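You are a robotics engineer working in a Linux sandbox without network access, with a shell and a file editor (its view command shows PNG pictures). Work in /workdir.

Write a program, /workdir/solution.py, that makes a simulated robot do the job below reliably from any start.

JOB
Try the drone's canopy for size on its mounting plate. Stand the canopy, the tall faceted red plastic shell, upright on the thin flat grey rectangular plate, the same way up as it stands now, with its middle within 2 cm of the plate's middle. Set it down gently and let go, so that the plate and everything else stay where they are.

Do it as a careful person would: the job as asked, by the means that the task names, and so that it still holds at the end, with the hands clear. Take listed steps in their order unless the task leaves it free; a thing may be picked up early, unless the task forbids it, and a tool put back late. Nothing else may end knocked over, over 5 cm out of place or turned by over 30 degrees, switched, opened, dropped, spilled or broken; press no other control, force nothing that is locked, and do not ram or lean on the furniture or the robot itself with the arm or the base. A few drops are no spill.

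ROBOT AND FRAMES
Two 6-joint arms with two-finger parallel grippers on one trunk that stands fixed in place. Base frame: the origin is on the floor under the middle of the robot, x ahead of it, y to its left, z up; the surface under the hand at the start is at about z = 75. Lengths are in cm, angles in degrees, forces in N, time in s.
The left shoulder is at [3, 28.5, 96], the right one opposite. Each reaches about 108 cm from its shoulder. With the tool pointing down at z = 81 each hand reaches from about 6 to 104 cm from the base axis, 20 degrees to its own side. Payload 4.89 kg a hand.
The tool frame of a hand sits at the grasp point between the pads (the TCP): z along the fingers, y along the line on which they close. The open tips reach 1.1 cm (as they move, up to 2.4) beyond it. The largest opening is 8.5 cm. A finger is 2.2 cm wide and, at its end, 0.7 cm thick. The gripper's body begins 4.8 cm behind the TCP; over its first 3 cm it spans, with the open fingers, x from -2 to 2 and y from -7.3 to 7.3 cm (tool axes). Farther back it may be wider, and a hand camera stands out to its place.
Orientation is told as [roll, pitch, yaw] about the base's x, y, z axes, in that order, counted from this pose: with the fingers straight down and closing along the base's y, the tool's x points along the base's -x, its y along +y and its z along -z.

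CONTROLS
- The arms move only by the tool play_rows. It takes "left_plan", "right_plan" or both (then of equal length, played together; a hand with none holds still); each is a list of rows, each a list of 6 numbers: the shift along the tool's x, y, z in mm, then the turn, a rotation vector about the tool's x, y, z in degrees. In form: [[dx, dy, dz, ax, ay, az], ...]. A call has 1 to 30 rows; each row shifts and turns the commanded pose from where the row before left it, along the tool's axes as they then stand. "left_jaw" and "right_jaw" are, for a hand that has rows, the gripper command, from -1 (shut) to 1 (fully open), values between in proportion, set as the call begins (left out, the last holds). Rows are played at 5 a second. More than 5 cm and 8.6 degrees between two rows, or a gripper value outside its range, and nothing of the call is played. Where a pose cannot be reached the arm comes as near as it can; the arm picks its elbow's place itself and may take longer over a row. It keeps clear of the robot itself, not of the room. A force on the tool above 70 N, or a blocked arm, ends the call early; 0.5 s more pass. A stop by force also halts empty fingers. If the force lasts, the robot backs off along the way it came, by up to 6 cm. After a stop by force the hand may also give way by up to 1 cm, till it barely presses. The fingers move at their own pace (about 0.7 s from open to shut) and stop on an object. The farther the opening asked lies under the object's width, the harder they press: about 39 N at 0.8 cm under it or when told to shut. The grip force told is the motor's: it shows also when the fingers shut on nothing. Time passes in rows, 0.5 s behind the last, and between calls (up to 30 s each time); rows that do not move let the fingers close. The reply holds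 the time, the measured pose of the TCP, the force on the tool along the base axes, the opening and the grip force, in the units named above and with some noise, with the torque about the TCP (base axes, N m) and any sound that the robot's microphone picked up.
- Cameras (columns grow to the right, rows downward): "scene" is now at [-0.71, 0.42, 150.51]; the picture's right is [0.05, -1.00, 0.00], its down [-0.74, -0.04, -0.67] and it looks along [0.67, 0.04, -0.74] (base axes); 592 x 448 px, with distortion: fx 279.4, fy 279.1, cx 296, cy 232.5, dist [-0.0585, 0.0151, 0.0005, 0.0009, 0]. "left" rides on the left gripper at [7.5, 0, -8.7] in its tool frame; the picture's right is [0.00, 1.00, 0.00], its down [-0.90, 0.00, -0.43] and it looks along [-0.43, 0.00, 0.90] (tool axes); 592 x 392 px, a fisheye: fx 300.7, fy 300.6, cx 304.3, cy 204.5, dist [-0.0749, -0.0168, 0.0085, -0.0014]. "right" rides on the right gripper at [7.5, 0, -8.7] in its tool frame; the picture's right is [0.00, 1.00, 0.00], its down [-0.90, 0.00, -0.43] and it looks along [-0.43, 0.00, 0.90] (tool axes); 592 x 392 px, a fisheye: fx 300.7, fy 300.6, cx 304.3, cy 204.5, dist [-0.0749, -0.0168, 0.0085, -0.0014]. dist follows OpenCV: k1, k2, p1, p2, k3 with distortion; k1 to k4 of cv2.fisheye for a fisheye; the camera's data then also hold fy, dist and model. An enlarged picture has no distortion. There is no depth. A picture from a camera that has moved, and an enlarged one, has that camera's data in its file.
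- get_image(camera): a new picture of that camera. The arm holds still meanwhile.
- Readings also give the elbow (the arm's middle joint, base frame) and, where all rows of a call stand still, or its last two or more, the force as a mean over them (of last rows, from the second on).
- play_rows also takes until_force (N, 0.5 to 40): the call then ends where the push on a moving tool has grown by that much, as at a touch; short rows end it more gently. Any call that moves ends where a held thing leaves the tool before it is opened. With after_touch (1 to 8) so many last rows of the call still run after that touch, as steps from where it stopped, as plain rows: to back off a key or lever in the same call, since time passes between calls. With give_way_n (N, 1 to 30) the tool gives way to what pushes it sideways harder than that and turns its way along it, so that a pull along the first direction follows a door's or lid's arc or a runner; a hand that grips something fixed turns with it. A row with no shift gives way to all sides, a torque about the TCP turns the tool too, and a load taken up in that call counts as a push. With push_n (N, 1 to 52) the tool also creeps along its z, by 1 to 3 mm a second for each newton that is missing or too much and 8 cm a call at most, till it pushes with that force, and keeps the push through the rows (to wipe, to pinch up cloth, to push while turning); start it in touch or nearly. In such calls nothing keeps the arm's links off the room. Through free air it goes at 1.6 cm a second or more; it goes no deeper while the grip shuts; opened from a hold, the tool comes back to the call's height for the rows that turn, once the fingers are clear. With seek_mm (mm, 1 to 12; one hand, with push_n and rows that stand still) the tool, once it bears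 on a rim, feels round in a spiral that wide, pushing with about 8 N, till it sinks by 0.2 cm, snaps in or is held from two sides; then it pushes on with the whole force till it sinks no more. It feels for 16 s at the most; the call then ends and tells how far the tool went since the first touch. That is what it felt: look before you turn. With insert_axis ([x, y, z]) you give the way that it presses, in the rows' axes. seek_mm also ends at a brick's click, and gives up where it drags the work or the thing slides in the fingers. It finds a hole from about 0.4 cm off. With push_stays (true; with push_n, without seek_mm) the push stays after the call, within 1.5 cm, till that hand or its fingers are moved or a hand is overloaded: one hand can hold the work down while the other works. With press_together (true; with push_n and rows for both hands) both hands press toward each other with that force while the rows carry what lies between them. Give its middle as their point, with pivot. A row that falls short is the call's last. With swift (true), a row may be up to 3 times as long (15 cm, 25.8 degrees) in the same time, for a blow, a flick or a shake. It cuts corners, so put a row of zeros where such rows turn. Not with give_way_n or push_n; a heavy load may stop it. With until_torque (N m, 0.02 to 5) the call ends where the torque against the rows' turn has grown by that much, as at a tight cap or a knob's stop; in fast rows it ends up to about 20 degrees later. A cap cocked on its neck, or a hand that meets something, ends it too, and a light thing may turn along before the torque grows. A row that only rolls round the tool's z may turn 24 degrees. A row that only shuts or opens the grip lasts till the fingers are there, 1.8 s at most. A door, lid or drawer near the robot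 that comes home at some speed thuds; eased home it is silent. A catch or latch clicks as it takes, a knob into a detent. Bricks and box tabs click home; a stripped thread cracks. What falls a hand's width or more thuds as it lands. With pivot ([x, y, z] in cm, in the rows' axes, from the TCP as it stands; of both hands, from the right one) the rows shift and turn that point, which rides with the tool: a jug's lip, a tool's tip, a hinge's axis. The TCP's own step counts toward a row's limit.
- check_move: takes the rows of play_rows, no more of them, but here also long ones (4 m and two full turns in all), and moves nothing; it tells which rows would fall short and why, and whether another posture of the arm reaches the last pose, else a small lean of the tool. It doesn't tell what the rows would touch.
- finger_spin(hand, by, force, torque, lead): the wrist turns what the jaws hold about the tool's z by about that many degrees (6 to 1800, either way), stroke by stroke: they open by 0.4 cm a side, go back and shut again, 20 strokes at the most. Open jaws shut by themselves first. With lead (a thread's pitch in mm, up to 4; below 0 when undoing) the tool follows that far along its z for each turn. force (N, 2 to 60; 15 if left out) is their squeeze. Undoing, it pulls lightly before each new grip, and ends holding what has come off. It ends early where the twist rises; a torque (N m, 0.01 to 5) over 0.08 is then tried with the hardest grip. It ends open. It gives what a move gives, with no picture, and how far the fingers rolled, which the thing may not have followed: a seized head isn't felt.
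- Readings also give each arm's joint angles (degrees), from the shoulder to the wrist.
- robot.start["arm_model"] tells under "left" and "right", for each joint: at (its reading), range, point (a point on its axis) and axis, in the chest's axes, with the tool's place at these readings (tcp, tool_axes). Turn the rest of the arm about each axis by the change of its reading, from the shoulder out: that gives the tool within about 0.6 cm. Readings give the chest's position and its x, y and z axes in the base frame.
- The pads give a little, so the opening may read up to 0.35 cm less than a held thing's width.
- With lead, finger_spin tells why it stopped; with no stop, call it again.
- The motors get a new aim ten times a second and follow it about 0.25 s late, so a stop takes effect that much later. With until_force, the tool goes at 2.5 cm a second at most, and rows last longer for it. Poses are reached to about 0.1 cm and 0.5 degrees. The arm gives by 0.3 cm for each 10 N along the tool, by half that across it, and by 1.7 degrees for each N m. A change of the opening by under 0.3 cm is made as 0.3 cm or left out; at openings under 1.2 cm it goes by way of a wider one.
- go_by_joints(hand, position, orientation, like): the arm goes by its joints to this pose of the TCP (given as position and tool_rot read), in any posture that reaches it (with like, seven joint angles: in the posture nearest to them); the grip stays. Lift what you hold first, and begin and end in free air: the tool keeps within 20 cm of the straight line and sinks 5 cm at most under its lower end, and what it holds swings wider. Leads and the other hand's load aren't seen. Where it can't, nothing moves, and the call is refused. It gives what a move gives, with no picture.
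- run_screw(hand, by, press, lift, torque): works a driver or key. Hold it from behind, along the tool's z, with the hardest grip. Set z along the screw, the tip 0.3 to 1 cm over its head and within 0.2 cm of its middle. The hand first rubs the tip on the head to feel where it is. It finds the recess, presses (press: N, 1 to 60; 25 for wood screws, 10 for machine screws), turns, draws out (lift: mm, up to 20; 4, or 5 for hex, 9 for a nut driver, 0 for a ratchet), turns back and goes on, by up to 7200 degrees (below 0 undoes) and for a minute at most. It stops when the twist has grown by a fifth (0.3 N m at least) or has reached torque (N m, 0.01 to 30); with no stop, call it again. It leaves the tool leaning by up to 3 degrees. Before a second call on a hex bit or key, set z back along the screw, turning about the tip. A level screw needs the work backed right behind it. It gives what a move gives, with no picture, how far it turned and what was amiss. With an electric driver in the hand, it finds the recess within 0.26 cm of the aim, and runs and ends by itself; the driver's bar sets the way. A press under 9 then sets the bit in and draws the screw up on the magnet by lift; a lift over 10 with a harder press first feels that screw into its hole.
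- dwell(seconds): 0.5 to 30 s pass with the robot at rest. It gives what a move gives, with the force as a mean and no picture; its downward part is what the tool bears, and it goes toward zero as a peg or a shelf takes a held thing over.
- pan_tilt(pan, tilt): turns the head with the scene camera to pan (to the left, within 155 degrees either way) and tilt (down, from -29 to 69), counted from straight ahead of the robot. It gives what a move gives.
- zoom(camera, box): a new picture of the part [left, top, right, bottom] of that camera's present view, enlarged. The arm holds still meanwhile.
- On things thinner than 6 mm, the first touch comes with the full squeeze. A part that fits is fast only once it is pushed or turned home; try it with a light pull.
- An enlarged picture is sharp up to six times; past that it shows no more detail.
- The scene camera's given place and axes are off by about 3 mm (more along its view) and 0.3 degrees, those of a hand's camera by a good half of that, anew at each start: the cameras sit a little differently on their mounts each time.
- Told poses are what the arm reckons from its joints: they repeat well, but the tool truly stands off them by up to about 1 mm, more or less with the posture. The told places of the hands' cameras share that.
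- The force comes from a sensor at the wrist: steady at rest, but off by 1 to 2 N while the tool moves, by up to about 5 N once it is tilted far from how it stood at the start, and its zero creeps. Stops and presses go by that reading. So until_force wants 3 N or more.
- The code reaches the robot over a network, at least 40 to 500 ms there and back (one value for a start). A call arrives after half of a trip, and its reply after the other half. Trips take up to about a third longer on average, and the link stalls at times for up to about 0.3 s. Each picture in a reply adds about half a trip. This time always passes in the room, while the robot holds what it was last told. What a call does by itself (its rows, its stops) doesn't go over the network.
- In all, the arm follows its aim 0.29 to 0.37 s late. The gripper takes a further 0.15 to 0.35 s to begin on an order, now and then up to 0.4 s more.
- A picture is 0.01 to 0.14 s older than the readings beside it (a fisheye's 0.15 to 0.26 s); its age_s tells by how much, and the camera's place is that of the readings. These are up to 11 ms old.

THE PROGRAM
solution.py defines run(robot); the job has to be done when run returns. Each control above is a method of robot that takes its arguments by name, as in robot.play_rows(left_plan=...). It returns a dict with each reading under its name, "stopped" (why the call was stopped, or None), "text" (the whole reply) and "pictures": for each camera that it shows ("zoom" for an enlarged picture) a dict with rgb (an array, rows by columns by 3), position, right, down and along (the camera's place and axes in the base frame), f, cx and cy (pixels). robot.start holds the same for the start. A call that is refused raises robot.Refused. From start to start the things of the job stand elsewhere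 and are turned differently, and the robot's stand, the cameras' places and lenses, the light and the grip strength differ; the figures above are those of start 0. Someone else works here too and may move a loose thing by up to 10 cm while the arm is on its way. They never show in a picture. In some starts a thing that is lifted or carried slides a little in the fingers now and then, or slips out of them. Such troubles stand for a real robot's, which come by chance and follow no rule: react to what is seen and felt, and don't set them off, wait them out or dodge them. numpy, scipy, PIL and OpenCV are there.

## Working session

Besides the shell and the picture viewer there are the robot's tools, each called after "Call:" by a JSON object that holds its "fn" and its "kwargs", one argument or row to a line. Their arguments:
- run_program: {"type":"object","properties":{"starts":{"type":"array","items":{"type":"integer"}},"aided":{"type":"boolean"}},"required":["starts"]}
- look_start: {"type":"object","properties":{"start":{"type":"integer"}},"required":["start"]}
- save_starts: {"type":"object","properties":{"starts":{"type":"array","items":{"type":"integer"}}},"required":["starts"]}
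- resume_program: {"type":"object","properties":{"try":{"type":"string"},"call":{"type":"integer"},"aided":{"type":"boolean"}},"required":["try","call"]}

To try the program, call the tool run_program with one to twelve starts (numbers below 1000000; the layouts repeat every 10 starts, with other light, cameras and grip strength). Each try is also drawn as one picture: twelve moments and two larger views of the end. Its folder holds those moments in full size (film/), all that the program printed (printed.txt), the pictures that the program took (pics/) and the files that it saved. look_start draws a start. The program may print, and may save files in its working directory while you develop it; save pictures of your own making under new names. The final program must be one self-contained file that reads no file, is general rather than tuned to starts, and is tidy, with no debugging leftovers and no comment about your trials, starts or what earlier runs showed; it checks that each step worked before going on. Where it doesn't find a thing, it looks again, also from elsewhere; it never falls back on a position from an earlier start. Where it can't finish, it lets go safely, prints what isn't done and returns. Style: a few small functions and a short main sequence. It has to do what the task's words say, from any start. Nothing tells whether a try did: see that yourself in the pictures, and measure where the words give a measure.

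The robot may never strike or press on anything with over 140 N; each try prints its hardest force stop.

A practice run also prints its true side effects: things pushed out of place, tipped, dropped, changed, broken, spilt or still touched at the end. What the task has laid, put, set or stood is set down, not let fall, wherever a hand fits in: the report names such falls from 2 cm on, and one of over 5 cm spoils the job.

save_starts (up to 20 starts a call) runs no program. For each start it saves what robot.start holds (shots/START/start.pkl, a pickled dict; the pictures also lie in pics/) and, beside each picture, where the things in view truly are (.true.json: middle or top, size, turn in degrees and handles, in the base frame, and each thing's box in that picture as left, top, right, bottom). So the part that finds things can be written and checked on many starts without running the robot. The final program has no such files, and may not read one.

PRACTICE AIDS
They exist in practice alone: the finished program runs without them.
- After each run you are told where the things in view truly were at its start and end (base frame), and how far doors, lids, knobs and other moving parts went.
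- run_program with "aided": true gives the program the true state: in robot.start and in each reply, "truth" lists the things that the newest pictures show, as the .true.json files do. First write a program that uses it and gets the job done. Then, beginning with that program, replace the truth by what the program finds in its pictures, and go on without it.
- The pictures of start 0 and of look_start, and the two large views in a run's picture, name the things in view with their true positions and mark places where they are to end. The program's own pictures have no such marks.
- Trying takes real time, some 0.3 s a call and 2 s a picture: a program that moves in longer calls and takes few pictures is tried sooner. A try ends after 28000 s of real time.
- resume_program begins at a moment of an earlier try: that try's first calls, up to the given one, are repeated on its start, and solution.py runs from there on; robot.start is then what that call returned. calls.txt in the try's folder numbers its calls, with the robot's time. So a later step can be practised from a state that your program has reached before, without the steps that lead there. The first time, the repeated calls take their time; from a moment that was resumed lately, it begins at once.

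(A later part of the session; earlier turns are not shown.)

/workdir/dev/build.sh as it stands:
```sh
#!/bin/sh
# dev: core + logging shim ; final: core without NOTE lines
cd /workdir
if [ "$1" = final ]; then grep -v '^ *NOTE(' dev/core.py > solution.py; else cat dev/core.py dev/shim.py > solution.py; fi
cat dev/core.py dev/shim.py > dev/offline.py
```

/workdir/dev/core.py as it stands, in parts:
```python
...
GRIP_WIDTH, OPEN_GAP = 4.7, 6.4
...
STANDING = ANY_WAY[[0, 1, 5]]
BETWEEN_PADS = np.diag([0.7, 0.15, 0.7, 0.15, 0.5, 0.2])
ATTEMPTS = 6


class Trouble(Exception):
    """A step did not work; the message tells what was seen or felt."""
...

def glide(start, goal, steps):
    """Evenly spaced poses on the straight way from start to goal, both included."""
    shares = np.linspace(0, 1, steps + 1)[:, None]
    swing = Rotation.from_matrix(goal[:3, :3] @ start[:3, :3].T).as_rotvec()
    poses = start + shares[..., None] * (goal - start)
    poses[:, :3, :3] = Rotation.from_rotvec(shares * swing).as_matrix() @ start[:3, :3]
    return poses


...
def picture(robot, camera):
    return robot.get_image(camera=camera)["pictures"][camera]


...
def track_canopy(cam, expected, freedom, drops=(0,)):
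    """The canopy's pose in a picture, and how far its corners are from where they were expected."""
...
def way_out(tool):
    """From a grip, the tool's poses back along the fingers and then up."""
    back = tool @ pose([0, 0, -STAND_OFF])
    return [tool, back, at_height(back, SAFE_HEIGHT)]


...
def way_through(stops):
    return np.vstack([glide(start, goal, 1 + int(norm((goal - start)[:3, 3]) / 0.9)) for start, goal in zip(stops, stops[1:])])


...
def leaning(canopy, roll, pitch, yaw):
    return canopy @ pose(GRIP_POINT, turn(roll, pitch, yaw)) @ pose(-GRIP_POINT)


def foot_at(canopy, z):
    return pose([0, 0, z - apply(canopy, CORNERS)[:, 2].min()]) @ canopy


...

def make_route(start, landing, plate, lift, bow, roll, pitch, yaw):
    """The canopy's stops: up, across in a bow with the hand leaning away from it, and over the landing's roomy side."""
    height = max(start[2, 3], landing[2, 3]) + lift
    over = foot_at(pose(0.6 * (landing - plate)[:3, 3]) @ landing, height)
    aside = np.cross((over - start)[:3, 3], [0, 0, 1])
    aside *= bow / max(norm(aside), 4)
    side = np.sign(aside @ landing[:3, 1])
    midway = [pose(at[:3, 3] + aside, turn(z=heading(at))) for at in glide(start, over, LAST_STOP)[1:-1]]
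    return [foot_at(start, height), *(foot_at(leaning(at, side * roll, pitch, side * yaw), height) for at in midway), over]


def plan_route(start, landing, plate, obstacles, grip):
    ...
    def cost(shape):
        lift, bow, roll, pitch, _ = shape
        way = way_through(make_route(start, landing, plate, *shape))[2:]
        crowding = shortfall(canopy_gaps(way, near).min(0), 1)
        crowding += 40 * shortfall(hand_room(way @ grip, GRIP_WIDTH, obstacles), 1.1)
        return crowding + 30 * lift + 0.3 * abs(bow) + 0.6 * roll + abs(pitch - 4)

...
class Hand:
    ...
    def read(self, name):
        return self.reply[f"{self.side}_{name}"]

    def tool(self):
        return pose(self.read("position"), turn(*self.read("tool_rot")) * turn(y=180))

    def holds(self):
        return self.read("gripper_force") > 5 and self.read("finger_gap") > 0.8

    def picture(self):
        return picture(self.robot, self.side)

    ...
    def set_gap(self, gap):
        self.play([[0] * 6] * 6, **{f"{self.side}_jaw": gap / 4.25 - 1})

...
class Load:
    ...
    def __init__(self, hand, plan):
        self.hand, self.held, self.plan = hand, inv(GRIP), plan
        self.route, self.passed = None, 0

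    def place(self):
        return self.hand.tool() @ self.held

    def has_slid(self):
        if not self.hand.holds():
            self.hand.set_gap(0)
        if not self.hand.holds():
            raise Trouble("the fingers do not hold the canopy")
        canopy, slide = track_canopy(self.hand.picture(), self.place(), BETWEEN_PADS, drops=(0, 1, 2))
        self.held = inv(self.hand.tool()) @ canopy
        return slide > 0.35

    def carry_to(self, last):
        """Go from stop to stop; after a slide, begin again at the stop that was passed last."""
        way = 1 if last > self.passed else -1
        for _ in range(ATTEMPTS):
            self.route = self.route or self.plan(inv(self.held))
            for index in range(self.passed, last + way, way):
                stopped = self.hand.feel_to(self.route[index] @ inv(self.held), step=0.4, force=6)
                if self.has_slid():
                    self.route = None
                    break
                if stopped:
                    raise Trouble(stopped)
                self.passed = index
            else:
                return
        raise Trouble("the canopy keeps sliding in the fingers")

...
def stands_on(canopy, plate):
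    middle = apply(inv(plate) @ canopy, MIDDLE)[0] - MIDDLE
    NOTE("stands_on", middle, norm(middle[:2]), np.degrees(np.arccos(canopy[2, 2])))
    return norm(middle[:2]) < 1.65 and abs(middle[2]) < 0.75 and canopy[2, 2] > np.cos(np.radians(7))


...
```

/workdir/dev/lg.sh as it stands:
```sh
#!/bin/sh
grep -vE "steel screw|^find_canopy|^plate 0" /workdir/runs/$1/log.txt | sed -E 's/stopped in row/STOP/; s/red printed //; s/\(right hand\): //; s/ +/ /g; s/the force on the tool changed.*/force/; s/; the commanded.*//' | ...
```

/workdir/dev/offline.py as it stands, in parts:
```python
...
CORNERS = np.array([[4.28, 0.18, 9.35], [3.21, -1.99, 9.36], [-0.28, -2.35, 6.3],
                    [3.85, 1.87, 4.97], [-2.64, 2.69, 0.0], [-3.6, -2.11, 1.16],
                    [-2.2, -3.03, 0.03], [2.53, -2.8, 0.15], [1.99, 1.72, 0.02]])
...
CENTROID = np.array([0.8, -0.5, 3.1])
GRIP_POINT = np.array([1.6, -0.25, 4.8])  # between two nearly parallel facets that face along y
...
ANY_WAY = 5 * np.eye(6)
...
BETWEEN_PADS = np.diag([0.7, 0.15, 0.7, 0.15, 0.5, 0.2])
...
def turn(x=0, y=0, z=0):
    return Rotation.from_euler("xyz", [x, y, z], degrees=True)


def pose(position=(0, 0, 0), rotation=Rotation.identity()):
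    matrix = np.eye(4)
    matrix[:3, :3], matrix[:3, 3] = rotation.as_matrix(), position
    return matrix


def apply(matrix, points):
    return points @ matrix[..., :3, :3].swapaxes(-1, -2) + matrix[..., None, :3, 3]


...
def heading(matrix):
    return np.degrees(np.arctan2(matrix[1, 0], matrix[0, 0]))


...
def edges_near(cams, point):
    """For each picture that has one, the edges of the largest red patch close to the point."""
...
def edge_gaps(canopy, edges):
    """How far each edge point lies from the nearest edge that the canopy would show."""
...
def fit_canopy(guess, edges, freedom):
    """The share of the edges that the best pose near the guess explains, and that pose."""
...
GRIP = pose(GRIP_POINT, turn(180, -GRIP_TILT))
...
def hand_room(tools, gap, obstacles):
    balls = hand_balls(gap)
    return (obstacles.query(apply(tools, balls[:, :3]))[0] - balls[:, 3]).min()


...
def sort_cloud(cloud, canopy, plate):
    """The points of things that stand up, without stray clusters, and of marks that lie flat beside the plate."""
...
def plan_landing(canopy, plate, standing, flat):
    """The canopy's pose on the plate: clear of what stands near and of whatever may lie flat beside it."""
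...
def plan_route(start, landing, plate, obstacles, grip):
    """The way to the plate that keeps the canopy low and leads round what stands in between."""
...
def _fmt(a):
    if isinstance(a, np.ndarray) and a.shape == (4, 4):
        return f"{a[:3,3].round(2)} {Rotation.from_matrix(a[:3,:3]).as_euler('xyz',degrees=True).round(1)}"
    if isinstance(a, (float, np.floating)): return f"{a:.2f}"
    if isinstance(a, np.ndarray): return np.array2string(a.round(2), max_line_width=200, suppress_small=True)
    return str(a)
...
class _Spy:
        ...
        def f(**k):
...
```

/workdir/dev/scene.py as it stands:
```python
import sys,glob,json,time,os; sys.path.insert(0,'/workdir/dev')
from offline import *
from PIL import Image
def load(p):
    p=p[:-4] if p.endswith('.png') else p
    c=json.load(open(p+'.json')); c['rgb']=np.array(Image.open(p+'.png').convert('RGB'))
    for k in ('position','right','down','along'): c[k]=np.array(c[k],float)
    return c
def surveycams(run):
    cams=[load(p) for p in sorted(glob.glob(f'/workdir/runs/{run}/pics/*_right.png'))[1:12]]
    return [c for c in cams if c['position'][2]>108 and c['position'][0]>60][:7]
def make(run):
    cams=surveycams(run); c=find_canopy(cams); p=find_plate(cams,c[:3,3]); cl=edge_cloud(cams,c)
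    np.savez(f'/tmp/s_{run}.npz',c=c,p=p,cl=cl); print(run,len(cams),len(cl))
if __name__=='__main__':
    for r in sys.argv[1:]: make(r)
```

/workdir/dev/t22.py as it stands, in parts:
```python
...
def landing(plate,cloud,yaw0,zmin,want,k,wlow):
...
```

```bash
cd /workdir; for r in 017_start115 017_start117 015_start105; do echo == $r; dev/lg.sh $r 8,60 | grep -vE "^glimpse" | sed -E 's/F \[[^]]*\] //' | head -40; done
```

```text
== 017_start115
 28 t 91.40 [97.29, -2.63, 80.14] gap 4.68 27.80 
track 0.98 [95.98 -3.67 75.38] [-0.1 0.5 45.5] 0.10
route 43.56 (1, 3.5, 10, 4, 0) [(0.53, 1.12)] off [-1.05 -0.25] 54.82
 32 t 97.20 [97.47, -2.62, 81.92] gap 4.60 25.40 
track 0.98 [96.01 -3.92 76.83] [-0.8 1.4 44.9] 0.47
route 44.66 (1, 4.0, 10, 4, 12) [(0.53, 0.95)] off [-1.05 -0.25] 54.82
 34 t 101.80 [97.45, -2.42, 82.29] gap 4.60 0.70 
 35 t 104.00 [97.45, -2.42, 82.3] gap 3.84 27.50 
track 0.99 [96.25 -2.95 75.5 ] [-1. -0.4 41.4] 2.04
route 41.49 (1, 4.0, 3, 4, 12) [(0.53, 1.2)] off [-1.05 -0.25] 54.82
 37 t 109.50 [97.32, -3.08, 83.88] gap 3.84 28.20 
track 1.00 [95.94 -3.65 77.07] [ 0.3 0.8 44.4] 0.11
 39 t 113.40 [95.05, 0.56, 84.0] gap 3.84 27.60 
track 0.91 [93.34 -0.53 77.31] [ 3.5 4.3 58.7] 0.07
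 41 t 116.00 [93.35, 0.23, 84.08] gap 3.84 28.20 
track 0.67 [91.86 -0.73 77.36] [ 2.5 2.5 60.3] 0.22
 43 t 118.60 [91.67, -0.08, 83.94] gap 3.84 27.50 
track 0.82 [90.03 -1.17 77.25] [ 3.3 3.7 61.5] 0.06
 45 t 121.30 [89.97, -0.41, 84.01] gap 3.84 27.90 
track 0.84 [88.35 -1.62 77.26] [ 3. 4.5 63.5] 0.12
 49 t 124.10 [89.97, -0.42, 84.11] gap 3.84 27.90 
track 0.76 [88.4 -1.58 77.38] [ 2.8 3.6 63. ] 0.10
 51 t 126.80 [88.3, -0.74, 84.03] gap 3.84 27.20 
track 0.96 [86.77 -1.94 77.25] [ 3.5 4. 66.7] 0.15
 53 t 130.80 [87.14, -5.1, 84.08] gap 3.84 27.90 
track 0.92 [85.89 -5.99 77.1 ] [-0. 1.5 54.7] 0.21
 55 t 133.20 [87.74, -4.89, 83.72] gap 3.84 27.30 
 56 t 135.70 [87.73, -4.9, 82.94] gap 3.84 27.90 STOP 8 force
track 0.93 [86.54 -5.64 75.94] [ 0.1 0.2 54.5] 0.07
stands_on [-1.04 0.46 -0.21] 1.14 0.18
 58 t 139.10 [87.73, -4.9, 82.94] gap 6.40 0.00 
 59 t 141.30 [87.73, -4.9, 82.94] gap 6.40 0.10 
 60 t 146.00 [83.86, -10.87, 88.39] gap 6.40 0.10 
stands_on [-1.07 0.69 -0.18] 1.28 1.13
PRINT Done: the canopy stands on the plate.
cpu 42.73
== 017_start117
 28 t 83.80 [102.62, -2.3, 80.41] gap 4.59 22.90 
track 0.99 [101.24 -3.46 75.59] [-0.2 -0. 45. ] 0.25
route 41.21 (1, 3.5, 10, 4, 0) [(0.59, 0.92)] off [-1.11 -0.16] 55.07
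 32 t 90.00 [102.64, -2.22, 82.13] gap 3.99 23.10 
track 1.00 [101.5 -2.97 75.84] [-1. -0.6 45. ] 1.64
route 38.51 (1, 4.0, 6, 4, 12) [(0.59, 1.09)] off [-1.11 -0.16] 55.07
 34 t 94.60 [102.6, -2.57, 83.54] gap 3.99 22.80 
track 0.99 [101.38 -3.29 77.16] [-0.2 0.3 45.3] 0.14
 36 t 97.90 [100.24, 0.96, 83.73] gap 3.99 22.50 
track 0.94 [ 9.832e+01 -3.000e-02 7.754e+01] [ 6.2 4.3 58.6] 0.12
 38 t 100.20 [98.69, 0.68, 83.88] gap 3.99 23.00 
track 0.83 [96.8 -0.38 77.62] [ 6.5 4.2 61.1] 0.10
 40 t 102.50 [96.9, 0.34, 83.92] gap 3.93 22.70 
track 0.84 [95.1 -0.69 77.48] [ 5.1 3.5 62.1] 0.21
 42 t 104.80 [95.32, 0.03, 84.04] gap 3.93 22.60 
track 0.93 [93.45 -1.01 77.61] [ 5.9 4. 63.6] 0.05
 46 t 106.70 [95.31, 0.03, 84.01] gap 3.93 22.50 
track 0.95 [93.37 -1.1 77.61] [ 6. 4.8 63.7] 0.12
 48 t 108.90 [93.57, -0.34, 84.02] gap 3.93 22.60 
track 0.96 [91.75 -1.5 77.64] [ 5.8 4.2 65.6] 0.10
 50 t 112.30 [92.38, -4.56, 83.96] gap 3.93 22.50 
track 0.93 [91.27 -5.35 77.33] [-0.4 -0.2 54.8] 0.13
 52 t 114.50 [92.93, -4.47, 83.38] gap 3.93 22.70 
 53 t 116.60 [92.92, -4.47, 82.76] gap 3.93 23.00 STOP 8 force
track 0.91 [91.86 -5.24 76.14] [-0.7 -0.5 54.7] 0.07
stands_on [-1.01 0.54 -0.16] 1.15 0.89
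 55 t 119.60 [92.91, -4.48, 82.77] gap 6.39 0.10 
 56 t 121.60 [92.91, -4.48, 82.76] gap 6.39 0.00 
 57 t 126.10 [88.97, -10.41, 88.2] gap 6.39 0.20 
stands_on [-0.88 0.67 -0.13] 1.10 1.22
PRINT Done: the canopy stands on the plate.
cpu 37.97
== 015_start105
 28 t 82.00 [97.77, -2.18, 79.87] gap 4.64 34.10 
track 0.99 [96.19 -3.38 75.12] [ 0.2 0. 45.4] 0.14
route 38.64 (1, -3.5, 10, 0) [(0.55, 1.12)] off [-1.13 -0.3 ] 54.73
 32 t 87.10 [97.88, -2.17, 81.59] gap 4.64 34.60 
track 0.98 [96.38 -3.32 76.83] [-0. -0.9 44.9] 0.11
 34 t 90.40 [95.28, 1.03, 81.96] gap 4.16 34.00 
track 0.93 [93.04 0.53 75.57] [ 6.6 1.2 45.9] 1.99
route 44.64 (1, -3.5, 0, -5) [(0.55, 0.95)] off [-1.13 -0.3 ] 54.73
 36 t 96.70 [98.0, -2.42, 83.29] gap 4.12 32.40 
track 0.91 [96.36 -3.29 76.73] [-1.2 0.6 44.2] 0.23
 38 t 100.00 [95.35, 0.47, 83.79] gap 4.12 32.20 
track 0.96 [ 9.402e+01 -7.000e-02 7.707e+01] [-0.4 -3.9 45.9] 0.20
 40 t 102.20 [93.64, 0.18, 83.85] gap 4.12 32.20 
track 0.92 [92.44 -0.2 77.15] [ 0.2 -5.9 48.4] 0.14
 42 t 104.50 [91.98, -0.22, 83.72] gap 4.12 32.40 
track 0.97 [90.73 -0.74 77.09] [-0.2 -4.8 49.4] 0.07
 44 t 106.70 [90.28, -0.44, 83.74] gap 4.12 32.20 
track 0.93 [89.05 -1. 77.12] [ 0.1 -5.1 51. ] 0.07
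 48 t 108.70 [90.19, -0.58, 83.75] gap 4.12 32.40 
track 0.94 [88.95 -1.1 77.1 ] [ 0.1 -5.1 51.4] 0.08
 50 t 111.00 [88.55, -0.77, 83.76] gap 4.12 32.70 
track 0.93 [87.48 -1.15 76.95] [-0.1 -6.1 53.2] 0.37
route 42.43 (1, -3.5, 0, -5) [(0.55, 1.11)] off [-1.13 -0.3 ] 54.73
 52 t 116.60 [90.12, -0.56, 83.8] gap 4.12 31.80 
track 0.91 [89. -0.88 76.98] [ 0.2 -5.8 51.4] 0.13
 54 t 118.90 [88.49, -0.95, 83.91] gap 4.12 32.30 
track 0.94 [87.32 -1.44 77.1 ] [-0. -4.7 53.2] 0.06
 56 t 122.20 [87.48, -4.63, 83.5] gap 4.12 32.50 
track 0.76 [85.97 -5.66 76.88] [-0.2 0.4 54.3] 0.15
 58 t 124.50 [88.28, -4.36, 82.99] gap 4.12 32.20 
 59 t 126.80 [88.27, -4.36, 82.36] gap 4.12 32.30 STOP 8 force
track 0.75 [86.73 -5.46 75.75] [-0.1 0.4 54.6] 0.13
stands_on [-1.15 0.35 -0.1 ] 1.21 0.45
 61 t 129.80 [88.27, -4.37, 82.36] gap 6.77 0.00 
 62 t 131.80 [88.27, -4.37, 82.36] gap 6.77 0.00 
 63 t 136.20 [84.88, -10.46, 87.94] gap 6.77 0.10 
stands_on [-1.19 0.39 -0.07] 1.25 0.97
PRINT Done: the canopy stands on the plate.
cpu 40.77
```

```bash
cd /workdir/dev; cat > t50.py <<'E'
import sys,glob,time,pickle,os
from scene import *
import offline as O
O.NOTE=lambda *a,**k:None
np.set_printoptions(precision=2,suppress=True,linewidth=200)
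def tool_of(c):
    y=c['right']; a=c['along']; d=c['down']
    z=0.90*a-0.43*d; z/=norm(z); x=np.cross(y,z)
    T=np.eye(4); T[:3,:3]=np.c_[x,y,z]; T[:3,3]=c['position']-T[:3,:3]@[7.5,0,-8.7]; return T
def held_pics(run):
    cams=[load(p) for p in sorted(glob.glob(f'/workdir/runs/{run}/pics/*_right.png'))]
    out=[];  
    low=[i for i,c in enumerate(cams) if tool_of(c)[2,3]<84.6 and i>0]
    first=[]
    for i in low:
        if first and i!=first[-1]+1: break
        first.append(i)
    return [cams[i] for i in first[1:]]
def rel(h):
    m=GRIP@h   # canopy in nominal canopy frame
    d=apply(m,GRIP_POINT)[0]-GRIP_POINT
    return f"{d} {Rotation.from_matrix(m[:3,:3]).as_euler('xyz',degrees=True).round(0)}"
def sequence(run,tracker):
    held=inv(GRIP); print('==',run)
    for c in held_pics(run):
        T=tool_of(c); t=time.time()
        try: share,can=tracker(c,T@held)
        except Trouble as e: print(e); continue
        slide=norm(apply(can-T@held,CORNERS),axis=1).max()
        held=inv(T)@can; print(f"  {share:.2f} {slide:.2f}",rel(held),f"foot {apply(can,CORNERS)[:,2].min():.2f} {time.time()-t:.1f}s")
if __name__=='__main__':
    c=held_pics('017_start116')[2]; T=tool_of(c); print(T[:3,3]); ex=T@inv(GRIP)
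    edges=edges_near([c],apply(ex,CENTROID)[0]); print(len(edges[0][1]))
    for name,F in (('pads',BETWEEN_PADS),('mid',np.diag([1,.5,1,.7,.7,.5])),('mid2',2*np.diag([1,.5,1,.7,.7,.5])),('any',ANY_WAY)):
        for g,gn in ((ex,'ex'),(pose([0,0,-1])@ex,'-1'),(pose([0,0,-2])@ex,'-2'),(pose(ex[:3,3]-[0,0,2],turn(z=heading(ex))),'up')):
            s,can=fit_canopy(g,edges,F); gaps=edge_gaps(can,edges)
            print(name,gn,f"{s:.2f} {np.mean(gaps<.1):.2f}",rel(inv(T)@can),O._fmt(can))
E
python t50.py
```

```text
[95.08 -4.33 81.79]
154
pads ex 0.59 0.47 [0.4  0.19 0.04] [-4. -5.  0.] [93.62 -4.44 77.06] [ 6.5 -1.3 45.8]
pads -1 0.46 0.33 [ 0.31  0.02 -1.06] [-4.  1.  0.] [93.22 -4.94 76.13] [ 5.9  4.6 46.8]
pads -2 0.46 0.32 [ 0.35 -0.03 -1.39] [-4.  2.  1.] [93.19 -4.94 75.8 ] [ 6.1  5.  47.1]
pads up 0.95 0.86 [ 1.6   0.4  -1.98] [-10.  11.  -3.] [93.42 -4.46 75.57] [ 0.6 14.4 44.8]
mid ex 0.90 0.73 [ 1.39  0.31 -1.46] [-10.   7.  -5.] [93.61 -4.53 75.91] [-0.4 11.  42.9]
mid -1 0.95 0.86 [ 1.59  0.4  -1.97] [-10.  11.  -4.] [93.38 -4.54 75.62] [ 0.2 15.3 44.6]
mid -2 0.95 0.86 [ 1.6  0.4 -2. ] [-10.  11.  -4.] [93.39 -4.52 75.59] [ 0.3 15.2 44.6]
mid up 0.94 0.87 [ 1.6   0.4  -1.99] [-10.  11.  -4.] [93.39 -4.51 75.59] [ 0.3 15.1 44.6]
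mid2 ex 0.94 0.82 [ 1.59  0.37 -1.98] [-11.  12.  -5.] [93.4  -4.65 75.65] [-1.1 16.2 43.8]
mid2 -1 0.94 0.82 [ 1.59  0.37 -1.98] [-11.  12.  -5.] [93.4  -4.65 75.64] [-1.1 16.2 43.8]
mid2 -2 0.94 0.82 [ 1.59  0.37 -1.99] [-11.  12.  -5.] [93.4  -4.64 75.64] [-1.1 16.2 43.8]
mid2 up 0.93 0.86 [ 1.6   0.4  -2.01] [-10.  12.  -4.] [93.36 -4.56 75.61] [ 0.1 15.8 44.6]
any ex 0.95 0.82 [ 1.58  0.33 -2.01] [-12.  13.  -6.] [93.39 -4.77 75.66] [-2.2 17.4 42.9]
any -1 0.95 0.82 [ 1.58  0.33 -2.01] [-12.  13.  -6.] [93.39 -4.77 75.66] [-2.2 17.4 42.9]
any -2 0.95 0.82 [ 1.58  0.33 -2.02] [-12.  13.  -6.] [93.39 -4.77 75.66] [-2.2 17.4 42.9]
any up 0.64 0.50 [-0.73 -0.05  1.68] [-26.  -0. -28.] [93.22 -6.92 79.09] [-18.4   7.5  18.6]
```

```bash
cd /workdir/dev; cat > t51.py <<'E'
from t50 import *
MID=np.diag([1,.5,1,.7,.7,.5])
def mk(F):
    def tr(c,ex):
        edges=edges_near([c],apply(ex,CENTROID)[0])
        fits=[fit_canopy(pose([0,0,-s])@ex,edges,F) for s in (0,1,2)]
        return next(f for f in fits if f[0]>max(s for s,_ in fits)-.08)
    return tr
for r in sys.argv[1:]:
    sequence(r,mk(MID))
E
python t51.py 017_start116 017_start115 017_start117 > /tmp/a0.txt & python t51.py 014_start8 016_start12 017_start110 > /tmp/a1.txt; wait; cat /tmp/a0.txt /tmp/a1.txt
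```

```text
== 017_start116
  0.94 0.14 [ 0.   -0.01 -0.11] [-0.  0.  0.] foot 74.98 0.1s
  0.96 0.04 [-0.   -0.01 -0.09] [-0.  0.  0.] foot 76.51 0.1s
  0.90 2.91 [ 1.41  0.31 -1.5 ] [-10.   7.  -5.] foot 75.50 0.3s
  0.96 0.88 [ 1.58  0.37 -1.95] [-11.  12.  -4.] foot 75.05 0.2s
  0.93 0.08 [ 1.6   0.38 -1.98] [-11.  12.  -5.] foot 75.20 0.2s
  0.94 0.12 [ 1.63  0.37 -2.03] [-11.  13.  -5.] foot 76.44 0.2s
  0.92 0.02 [ 1.62  0.36 -2.03] [-11.  13.  -5.] foot 76.69 0.1s
== 017_start115
  0.98 0.25 [-0.01 -0.11 -0.14] [-0. -1.  1.] foot 75.38 0.1s
  0.98 0.43 [-0.22 -0.12 -0.45] [-1.  0.  0.] foot 76.78 0.1s
  0.99 2.04 [ 0.35  0.15 -2.2 ] [-1. -1. -3.] foot 75.43 0.1s
  0.99 0.16 [ 0.35  0.2  -2.27] [ 0. -0. -3.] foot 77.04 0.1s
  0.92 0.05 [ 0.35  0.19 -2.23] [ 0. -1. -3.] foot 77.06 0.2s
  0.67 0.22 [ 0.41  0.18 -2.17] [-0. -2. -3.] foot 77.27 0.2s
  0.83 0.34 [ 0.29  0.21 -2.27] [ 1. -0. -3.] foot 76.93 0.1s
  0.84 0.28 [ 0.4   0.18 -2.33] [-0. -1. -3.] foot 76.99 0.1s
  0.76 0.29 [ 0.39  0.15 -2.15] [-1. -3. -4.] foot 77.28 0.2s
  0.96 0.30 [ 0.45  0.19 -2.32] [ 0. -2. -2.] foot 77.02 0.1s
  0.92 0.21 [ 0.39  0.17 -2.4 ] [ 0. -1. -2.] foot 77.05 0.1s
  0.93 0.07 [ 0.36  0.19 -2.36] [ 0. -0. -2.] foot 75.94 0.1s
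== 017_start117
  0.99 0.24 [-0.13 -0.08 -0.15] [-0. -1. -1.] foot 75.56 0.1s
  1.00 1.65 [ 0.32  0.14 -1.69] [-0. -1.  0.] foot 75.72 0.1s
  0.99 0.09 [ 0.35  0.12 -1.73] [-1. -1.  0.] foot 77.16 0.1s
  0.94 0.07 [ 0.35  0.13 -1.74] [-1. -1. -0.] foot 77.17 0.1s
  0.82 0.21 [ 0.34  0.17 -1.8 ] [ 0. -1.  2.] foot 77.25 0.2s
  0.84 0.23 [ 0.38  0.2  -1.94] [-1. -1.  1.] foot 77.23 0.2s
  0.93 0.04 [ 0.4   0.21 -1.96] [-1. -1.  0.] foot 77.29 0.2s
  0.94 0.20 [ 0.33  0.22 -1.98] [-1.  0.  1.] foot 77.23 0.1s
  0.96 0.26 [ 0.38  0.17 -1.9 ] [-2. -1.  0.] foot 77.39 0.1s
  0.93 0.07 [ 0.41  0.17 -1.91] [-2. -1. -0.] foot 77.25 0.1s
  0.91 0.05 [ 0.41  0.15 -1.94] [-2. -1. -0.] foot 76.08 0.1s
== 014_start8
  0.95 0.52 [-0.29 -0.13 -0.19] [ 0. -2. -0.] foot 75.09 0.1s
  0.95 0.06 [-0.29 -0.15 -0.19] [-0. -2. -0.] foot 76.81 0.1s
  0.96 0.01 [-0.29 -0.15 -0.2 ] [ 0. -2. -0.] foot 76.82 0.1s
  0.93 0.06 [-0.29 -0.14 -0.23] [ 0. -2. -0.] foot 76.88 0.1s
  0.94 0.06 [-0.29 -0.13 -0.24] [ 1. -2.  0.] foot 76.86 0.1s
  0.94 0.03 [-0.3  -0.12 -0.21] [ 1. -2.  0.] foot 76.79 0.1s
  0.95 0.04 [-0.31 -0.12 -0.22] [ 1. -2.  1.] foot 76.83 0.1s
  0.88 0.76 [-0.7  -0.15 -0.83] [ 0. -2.  1.] foot 76.22 0.1s
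  0.93 0.18 [-0.75 -0.14 -0.88] [ 0. -0.  1.] foot 76.94 0.1s
  0.83 0.20 [-0.69 -0.15 -0.87] [ 0. -2.  1.] foot 76.79 0.2s
  0.82 0.19 [-0.76 -0.16 -0.82] [ 0. -1.  0.] foot 76.93 0.1s
  0.80 0.80 [-1.07 -0.02 -1.37] [-4.  1. -3.] foot 75.64 0.2s
== 016_start12
  0.95 0.51 [-0.29  0.11 -0.13] [-0. -2.  1.] foot 75.36 0.1s
  0.96 0.03 [-0.28  0.11 -0.13] [-0. -2.  1.] foot 77.10 0.1s
  0.96 0.02 [-0.29  0.11 -0.14] [ 0. -2.  1.] foot 77.14 0.1s
  0.94 0.07 [-0.28  0.12 -0.18] [ 0. -2.  2.] foot 77.13 0.1s
  0.94 0.05 [-0.29  0.13 -0.18] [ 1. -2.  2.] foot 77.03 0.1s
  0.95 0.02 [-0.29  0.13 -0.18] [ 0. -2.  2.] foot 77.23 0.1s
  0.96 0.05 [-0.3   0.14 -0.18] [ 1. -2.  2.] foot 77.17 0.1s
  0.98 0.91 [-0.47  0.13 -0.73] [-1. -6.  3.] foot 76.39 0.1s
  0.82 0.05 [-0.49  0.12 -0.73] [-1. -6.  3.] foot 77.19 0.1s
  0.80 0.45 [-0.33  0.1  -0.69] [-1. -8.  2.] foot 77.04 0.2s
== 017_start110
  0.99 0.20 [ 0.05 -0.08 -0.07] [ 0. -0.  1.] foot 75.27 0.1s
  0.92 0.03 [ 0.05 -0.09 -0.07] [ 0. -0.  1.] foot 77.00 0.1s
  0.93 0.02 [ 0.05 -0.09 -0.08] [-0. -0.  0.] foot 77.03 0.1s
  0.93 0.05 [ 0.05 -0.09 -0.09] [ 0. -0.  1.] foot 76.97 0.1s
  0.96 0.09 [ 0.05 -0.07 -0.14] [1. 0. 1.] foot 76.89 0.1s
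  0.96 0.04 [ 0.05 -0.07 -0.12] [ 1. -0.  1.] foot 77.00 0.1s
  0.93 0.02 [ 0.06 -0.07 -0.12] [ 1. -0.  1.] foot 76.98 0.1s
  0.94 0.08 [ 0.05 -0.09 -0.09] [ 0. -1.  1.] foot 77.09 0.1s
  0.85 0.19 [-0.01 -0.1  -0.09] [0. 1. 1.] foot 77.08 0.1s
  0.83 0.03 [-0.02 -0.09 -0.08] [0. 1. 1.] foot 75.86 0.1s
```

```bash
cd /workdir/dev; python scene.py 017_start116 017_start115 017_start117 2>&1 | tail -3; cat > t52.py <<'E'
import offline as O
from offline import *
import sys
O.NOTE=lambda *a,**k:None
np.set_printoptions(precision=2,suppress=True,linewidth=200,legacy='1.25')
for f in ['017_start116','017_start115','017_start117','011_start10','012_start13']:
    d=np.load(f'/tmp/s_{f}.npz'); c=d['c']; p=d['p']
    standing, flat = sort_cloud(d['cl'], c, p)
    l, obs = plan_landing(c, p, standing, flat), cKDTree(standing)
    route=plan_route(c,l,p,obs,GRIP); print(f)
    for up in (0,1,2,3):
        print(up,np.array([hand_room(pose([0,0,up])@s@GRIP,4.2 if up else 4.7,obs) for s in route]))
E
python t52.py
```

```text
find_canopy 0.95 7 1.03 [101.3   -3.35  75.64] [-0.2  0.3 45.1]
plate 0.47 [92.93 -5.1  76.1 ] 35
017_start117 7 18793
017_start116
0 [1.76 1.08 1.03 1.31 1.67 2.1  2.33]
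1 [2.63 0.7  1.17 1.77 2.37 2.73 3.33]
2 [2.57 0.02 0.53 1.52 1.89 2.5  4.27]
3 [ 1.91 -0.9   0.03  0.87  1.38  1.89  5.22]
017_start115
0 [1.9  1.25 1.2  1.45 1.83 2.26 2.24]
1 [2.66 0.61 0.85 1.25 2.21 2.85 3.23]
2 [ 2.41 -0.08  0.12  0.6   1.62  2.44  3.66]
3 [ 1.76 -1.   -0.51  0.26  0.85  1.88  4.23]
017_start117
0 [1.96 1.14 1.04 1.32 1.68 2.34 2.44]
1 [2.7  0.42 1.28 1.84 2.33 2.95 3.38]
2 [ 2.51 -0.17  0.45  1.29  1.89  2.35  3.86]
3 [ 1.83 -0.86 -0.12  0.74  1.32  1.86  4.48]
011_start10
0 [1.72 1.06 1.39 1.61 1.72 2.3  2.41]
1 [2.66 0.48 0.87 0.93 1.23 2.09 2.82]
2 [ 2.41 -0.22  0.16  0.57  1.03  1.51  3.32]
3 [ 1.73 -0.94 -0.36  0.66  1.01  1.1   3.97]
012_start13
0 [2.   0.95 0.97 1.27 1.67 2.1  2.27]
1 [2.83 0.54 1.03 1.79 2.41 2.72 3.26]
2 [ 2.36 -0.05  0.64  1.46  1.96  2.79  3.85]
3 [ 1.73 -0.68  0.06  0.88  1.5   2.11  4.43]
```

```bash
cd /workdir; cp dev/core.py dev/core_v5.py; python - <<'E'
p='dev/core.py'; s=open(p).read()
def rep(a,b):
    global s
    assert s.count(a)==1,(a,s.count(a)); s=s.replace(a,b)
rep('''BETWEEN_PADS = np.diag([0.7, 0.15, 0.7, 0.15, 0.5, 0.2])
''','''BETWEEN_PADS = np.diag([0.7, 0.15, 0.7, 0.15, 0.5, 0.2])
CAUGHT_ANEW = np.diag([1.0, 0.5, 1.0, 0.7, 0.7, 0.5])
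''')
rep('''def glide(start, goal, steps):''','''def tilt(matrix):
    return np.degrees(np.arccos(min(matrix[2, 2], 1)))


def glide(start, goal, steps):''')
rep('''def make_route(start, landing, plate, lift, bow, roll, pitch, yaw):
    """The canopy's stops: up, across in a bow with the hand leaning away from it, and over the landing's roomy side."""
    height = max(start[2, 3], landing[2, 3]) + lift
    over = foot_at(pose(0.6 * (landing - plate)[:3, 3]) @ landing, height)
''','''def make_route(start, landing, plate, grip, lift, bow, roll, pitch, yaw):
    """The canopy's stops: up, across in a bow with the hand leaning away from it, and over the landing's roomy side."""
    over = pose(0.6 * (landing - plate)[:3, 3]) @ landing
''')
rep('''    return [foot_at(start, height), *(foot_at(leaning(at, side * roll, pitch, side * yaw), height) for at in midway), over]
''','''    stops = [start, *(leaning(at, side * roll, pitch, side * yaw) for at in midway), over]
    askew = pose(rotation=Rotation.from_matrix((GRIP @ inv(grip))[:3, :3]))
    return [foot_at(stop @ askew, max(start[2, 3], landing[2, 3]) + lift) for stop in stops]
''')
s=s.replace('make_route(start, landing, plate, *shape)','make_route(start, landing, plate, grip, *shape)')
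rep('''        self.route, self.passed = None, 0
''','''        self.gap, self.route, self.passed = hand.read("finger_gap"), None, 0
''')
rep('''        if not self.hand.holds():
            self.hand.set_gap(0)
        if not self.hand.holds():
            raise Trouble("the fingers do not hold the canopy")
        canopy, slide = track_canopy(self.hand.picture(), self.place(), BETWEEN_PADS, drops=(0, 1, 2))
        self.held = inv(self.hand.tool()) @ canopy
''','''        freedom, drops = BETWEEN_PADS, (0, 1)
        if not self.hand.holds() or abs(self.hand.read("finger_gap") - self.gap) > 0.15:
            self.hand.set_gap(0)
            freedom, drops = CAUGHT_ANEW, (1, 2)
        if not self.hand.holds():
            raise Trouble("the fingers do not hold the canopy")
        canopy, slide = track_canopy(self.hand.picture(), self.place(), freedom, drops)
        self.held, self.gap = inv(self.hand.tool()) @ canopy, self.hand.read("finger_gap")
''')
rep('''                if self.has_slid():
                    self.route = None
                    break
''','''                if self.has_slid():
                    self.route = None
                    if way > 0 and tilt(GRIP @ self.held) > 8:
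                        raise Trouble("the canopy sits askew in the fingers")
                    break
''')
rep("canopy[2, 2] > np.cos(np.radians(7))","tilt(canopy) < 7")
rep("np.degrees(np.arccos(canopy[2, 2])))","tilt(canopy))")
open(p,'w').write(s)
E
dev/build.sh; cd dev; cat > t53.py <<'E'
import offline as O
from offline import *
np.set_printoptions(precision=2,suppress=True,linewidth=200,legacy='1.25')
for f in ['017_start116','017_start115']:
    d=np.load(f'/tmp/s_{f}.npz'); c=d['c']; p=d['p']
    standing, flat = sort_cloud(d['cl'], c, p)
    l, obs = plan_landing(c, p, standing, flat), cKDTree(standing)
    for dd,rr in (([0,0,0],[0,0,0]),([1.6,.4,-2],[-11,12,-4]),([.35,.2,-2.3],[0,-1,-3]),([.6,.2,-1.8],[-4,5,-2])):
        m=pose(GRIP_POINT+dd,turn(*rr))@pose(-GRIP_POINT); grip=inv(inv(GRIP)@m)
        route=plan_route(c,l,p,obs,grip)
        print(np.array([hand_room(s@grip,4.2,obs) for s in route]), O._fmt(route[0]@grip), 'out',hand_room(way_through(way_out(foot_at(route[0],c[2,3])@grip)),OPEN_GAP,obs))
E
python t53.py
```

```text
route 44.48 (1, 3.5, 10, 4, 0) [(0.5, 1.0)] off [-0.97 -0.19] 55.14
[1.92 1.08 1.03 1.31 1.67 2.1  2.37] [97.54 -7.42 81.35] [-179.2  -53.1   44.5] out 0.04045955624654329
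route 35.69 (1, 2.0, 0, 4, 12) [(0.52, 2.56)] off [-0.97 -0.19] 55.14
[2.61 2.57 2.95 3.52 3.89 4.21 4.5 ] [96.87 -7.62 83.57] [-179.2  -53.1   44.5] out 2.1122694296566147
route 46.77 (1, 4.0, 3, 4, 12) [(0.39, 1.07)] off [-0.97 -0.19] 55.14
[2.72 1.07 1.62 2.14 2.75 3.12 4.48] [97.43 -7.95 83.71] [-179.2  -53.1   44.5] out 1.8269328300356036
route 44.58 (1, 4.0, 3, 4, 12) [(0.41, 0.93)] off [-0.97 -0.19] 55.14
[2.72 0.93 1.2  1.63 2.38 2.53 4.18] [97.37 -7.52 83.25] [-179.2  -53.1   44.5] out 1.671830143997635
route 43.56 (1, 3.5, 10, 4, 0) [(0.53, 1.2)] off [-1.05 -0.25] 54.82
[1.95 1.25 1.2  1.45 1.83 2.26 2.29] [97.38 -2.65 81.94] [179.6 -52.2  45.1] out 0.1145111828648302
route 32.65 (1, 2.0, 0, 4, 0) [(0.63, 1.18)] off [-1.05 -0.25] 54.82
[2.4  1.18 1.46 2.35 3.07 4.03 4.17] [96.72 -2.82 84.21] [179.6 -52.2  45.1] out 2.0328372967948507
route 46.41 (1, 4.0, 0, 4, 12) [(0.41, 1.18)] off [-1.05 -0.25] 54.82
[2.54 1.18 1.36 1.98 2.47 2.88 3.7 ] [97.28 -3.14 84.29] [179.6 -52.2  45.1] out 1.7299448400889155
route 42.50 (1, 4.0, 0, 4, 12) [(0.42, 0.96)] off [-1.05 -0.25] 54.82
[2.52 0.96 1.19 1.85 2.38 2.35 3.7 ] [97.22 -2.72 83.89] [179.6 -52.2  45.1] out 1.6912029024710433
```

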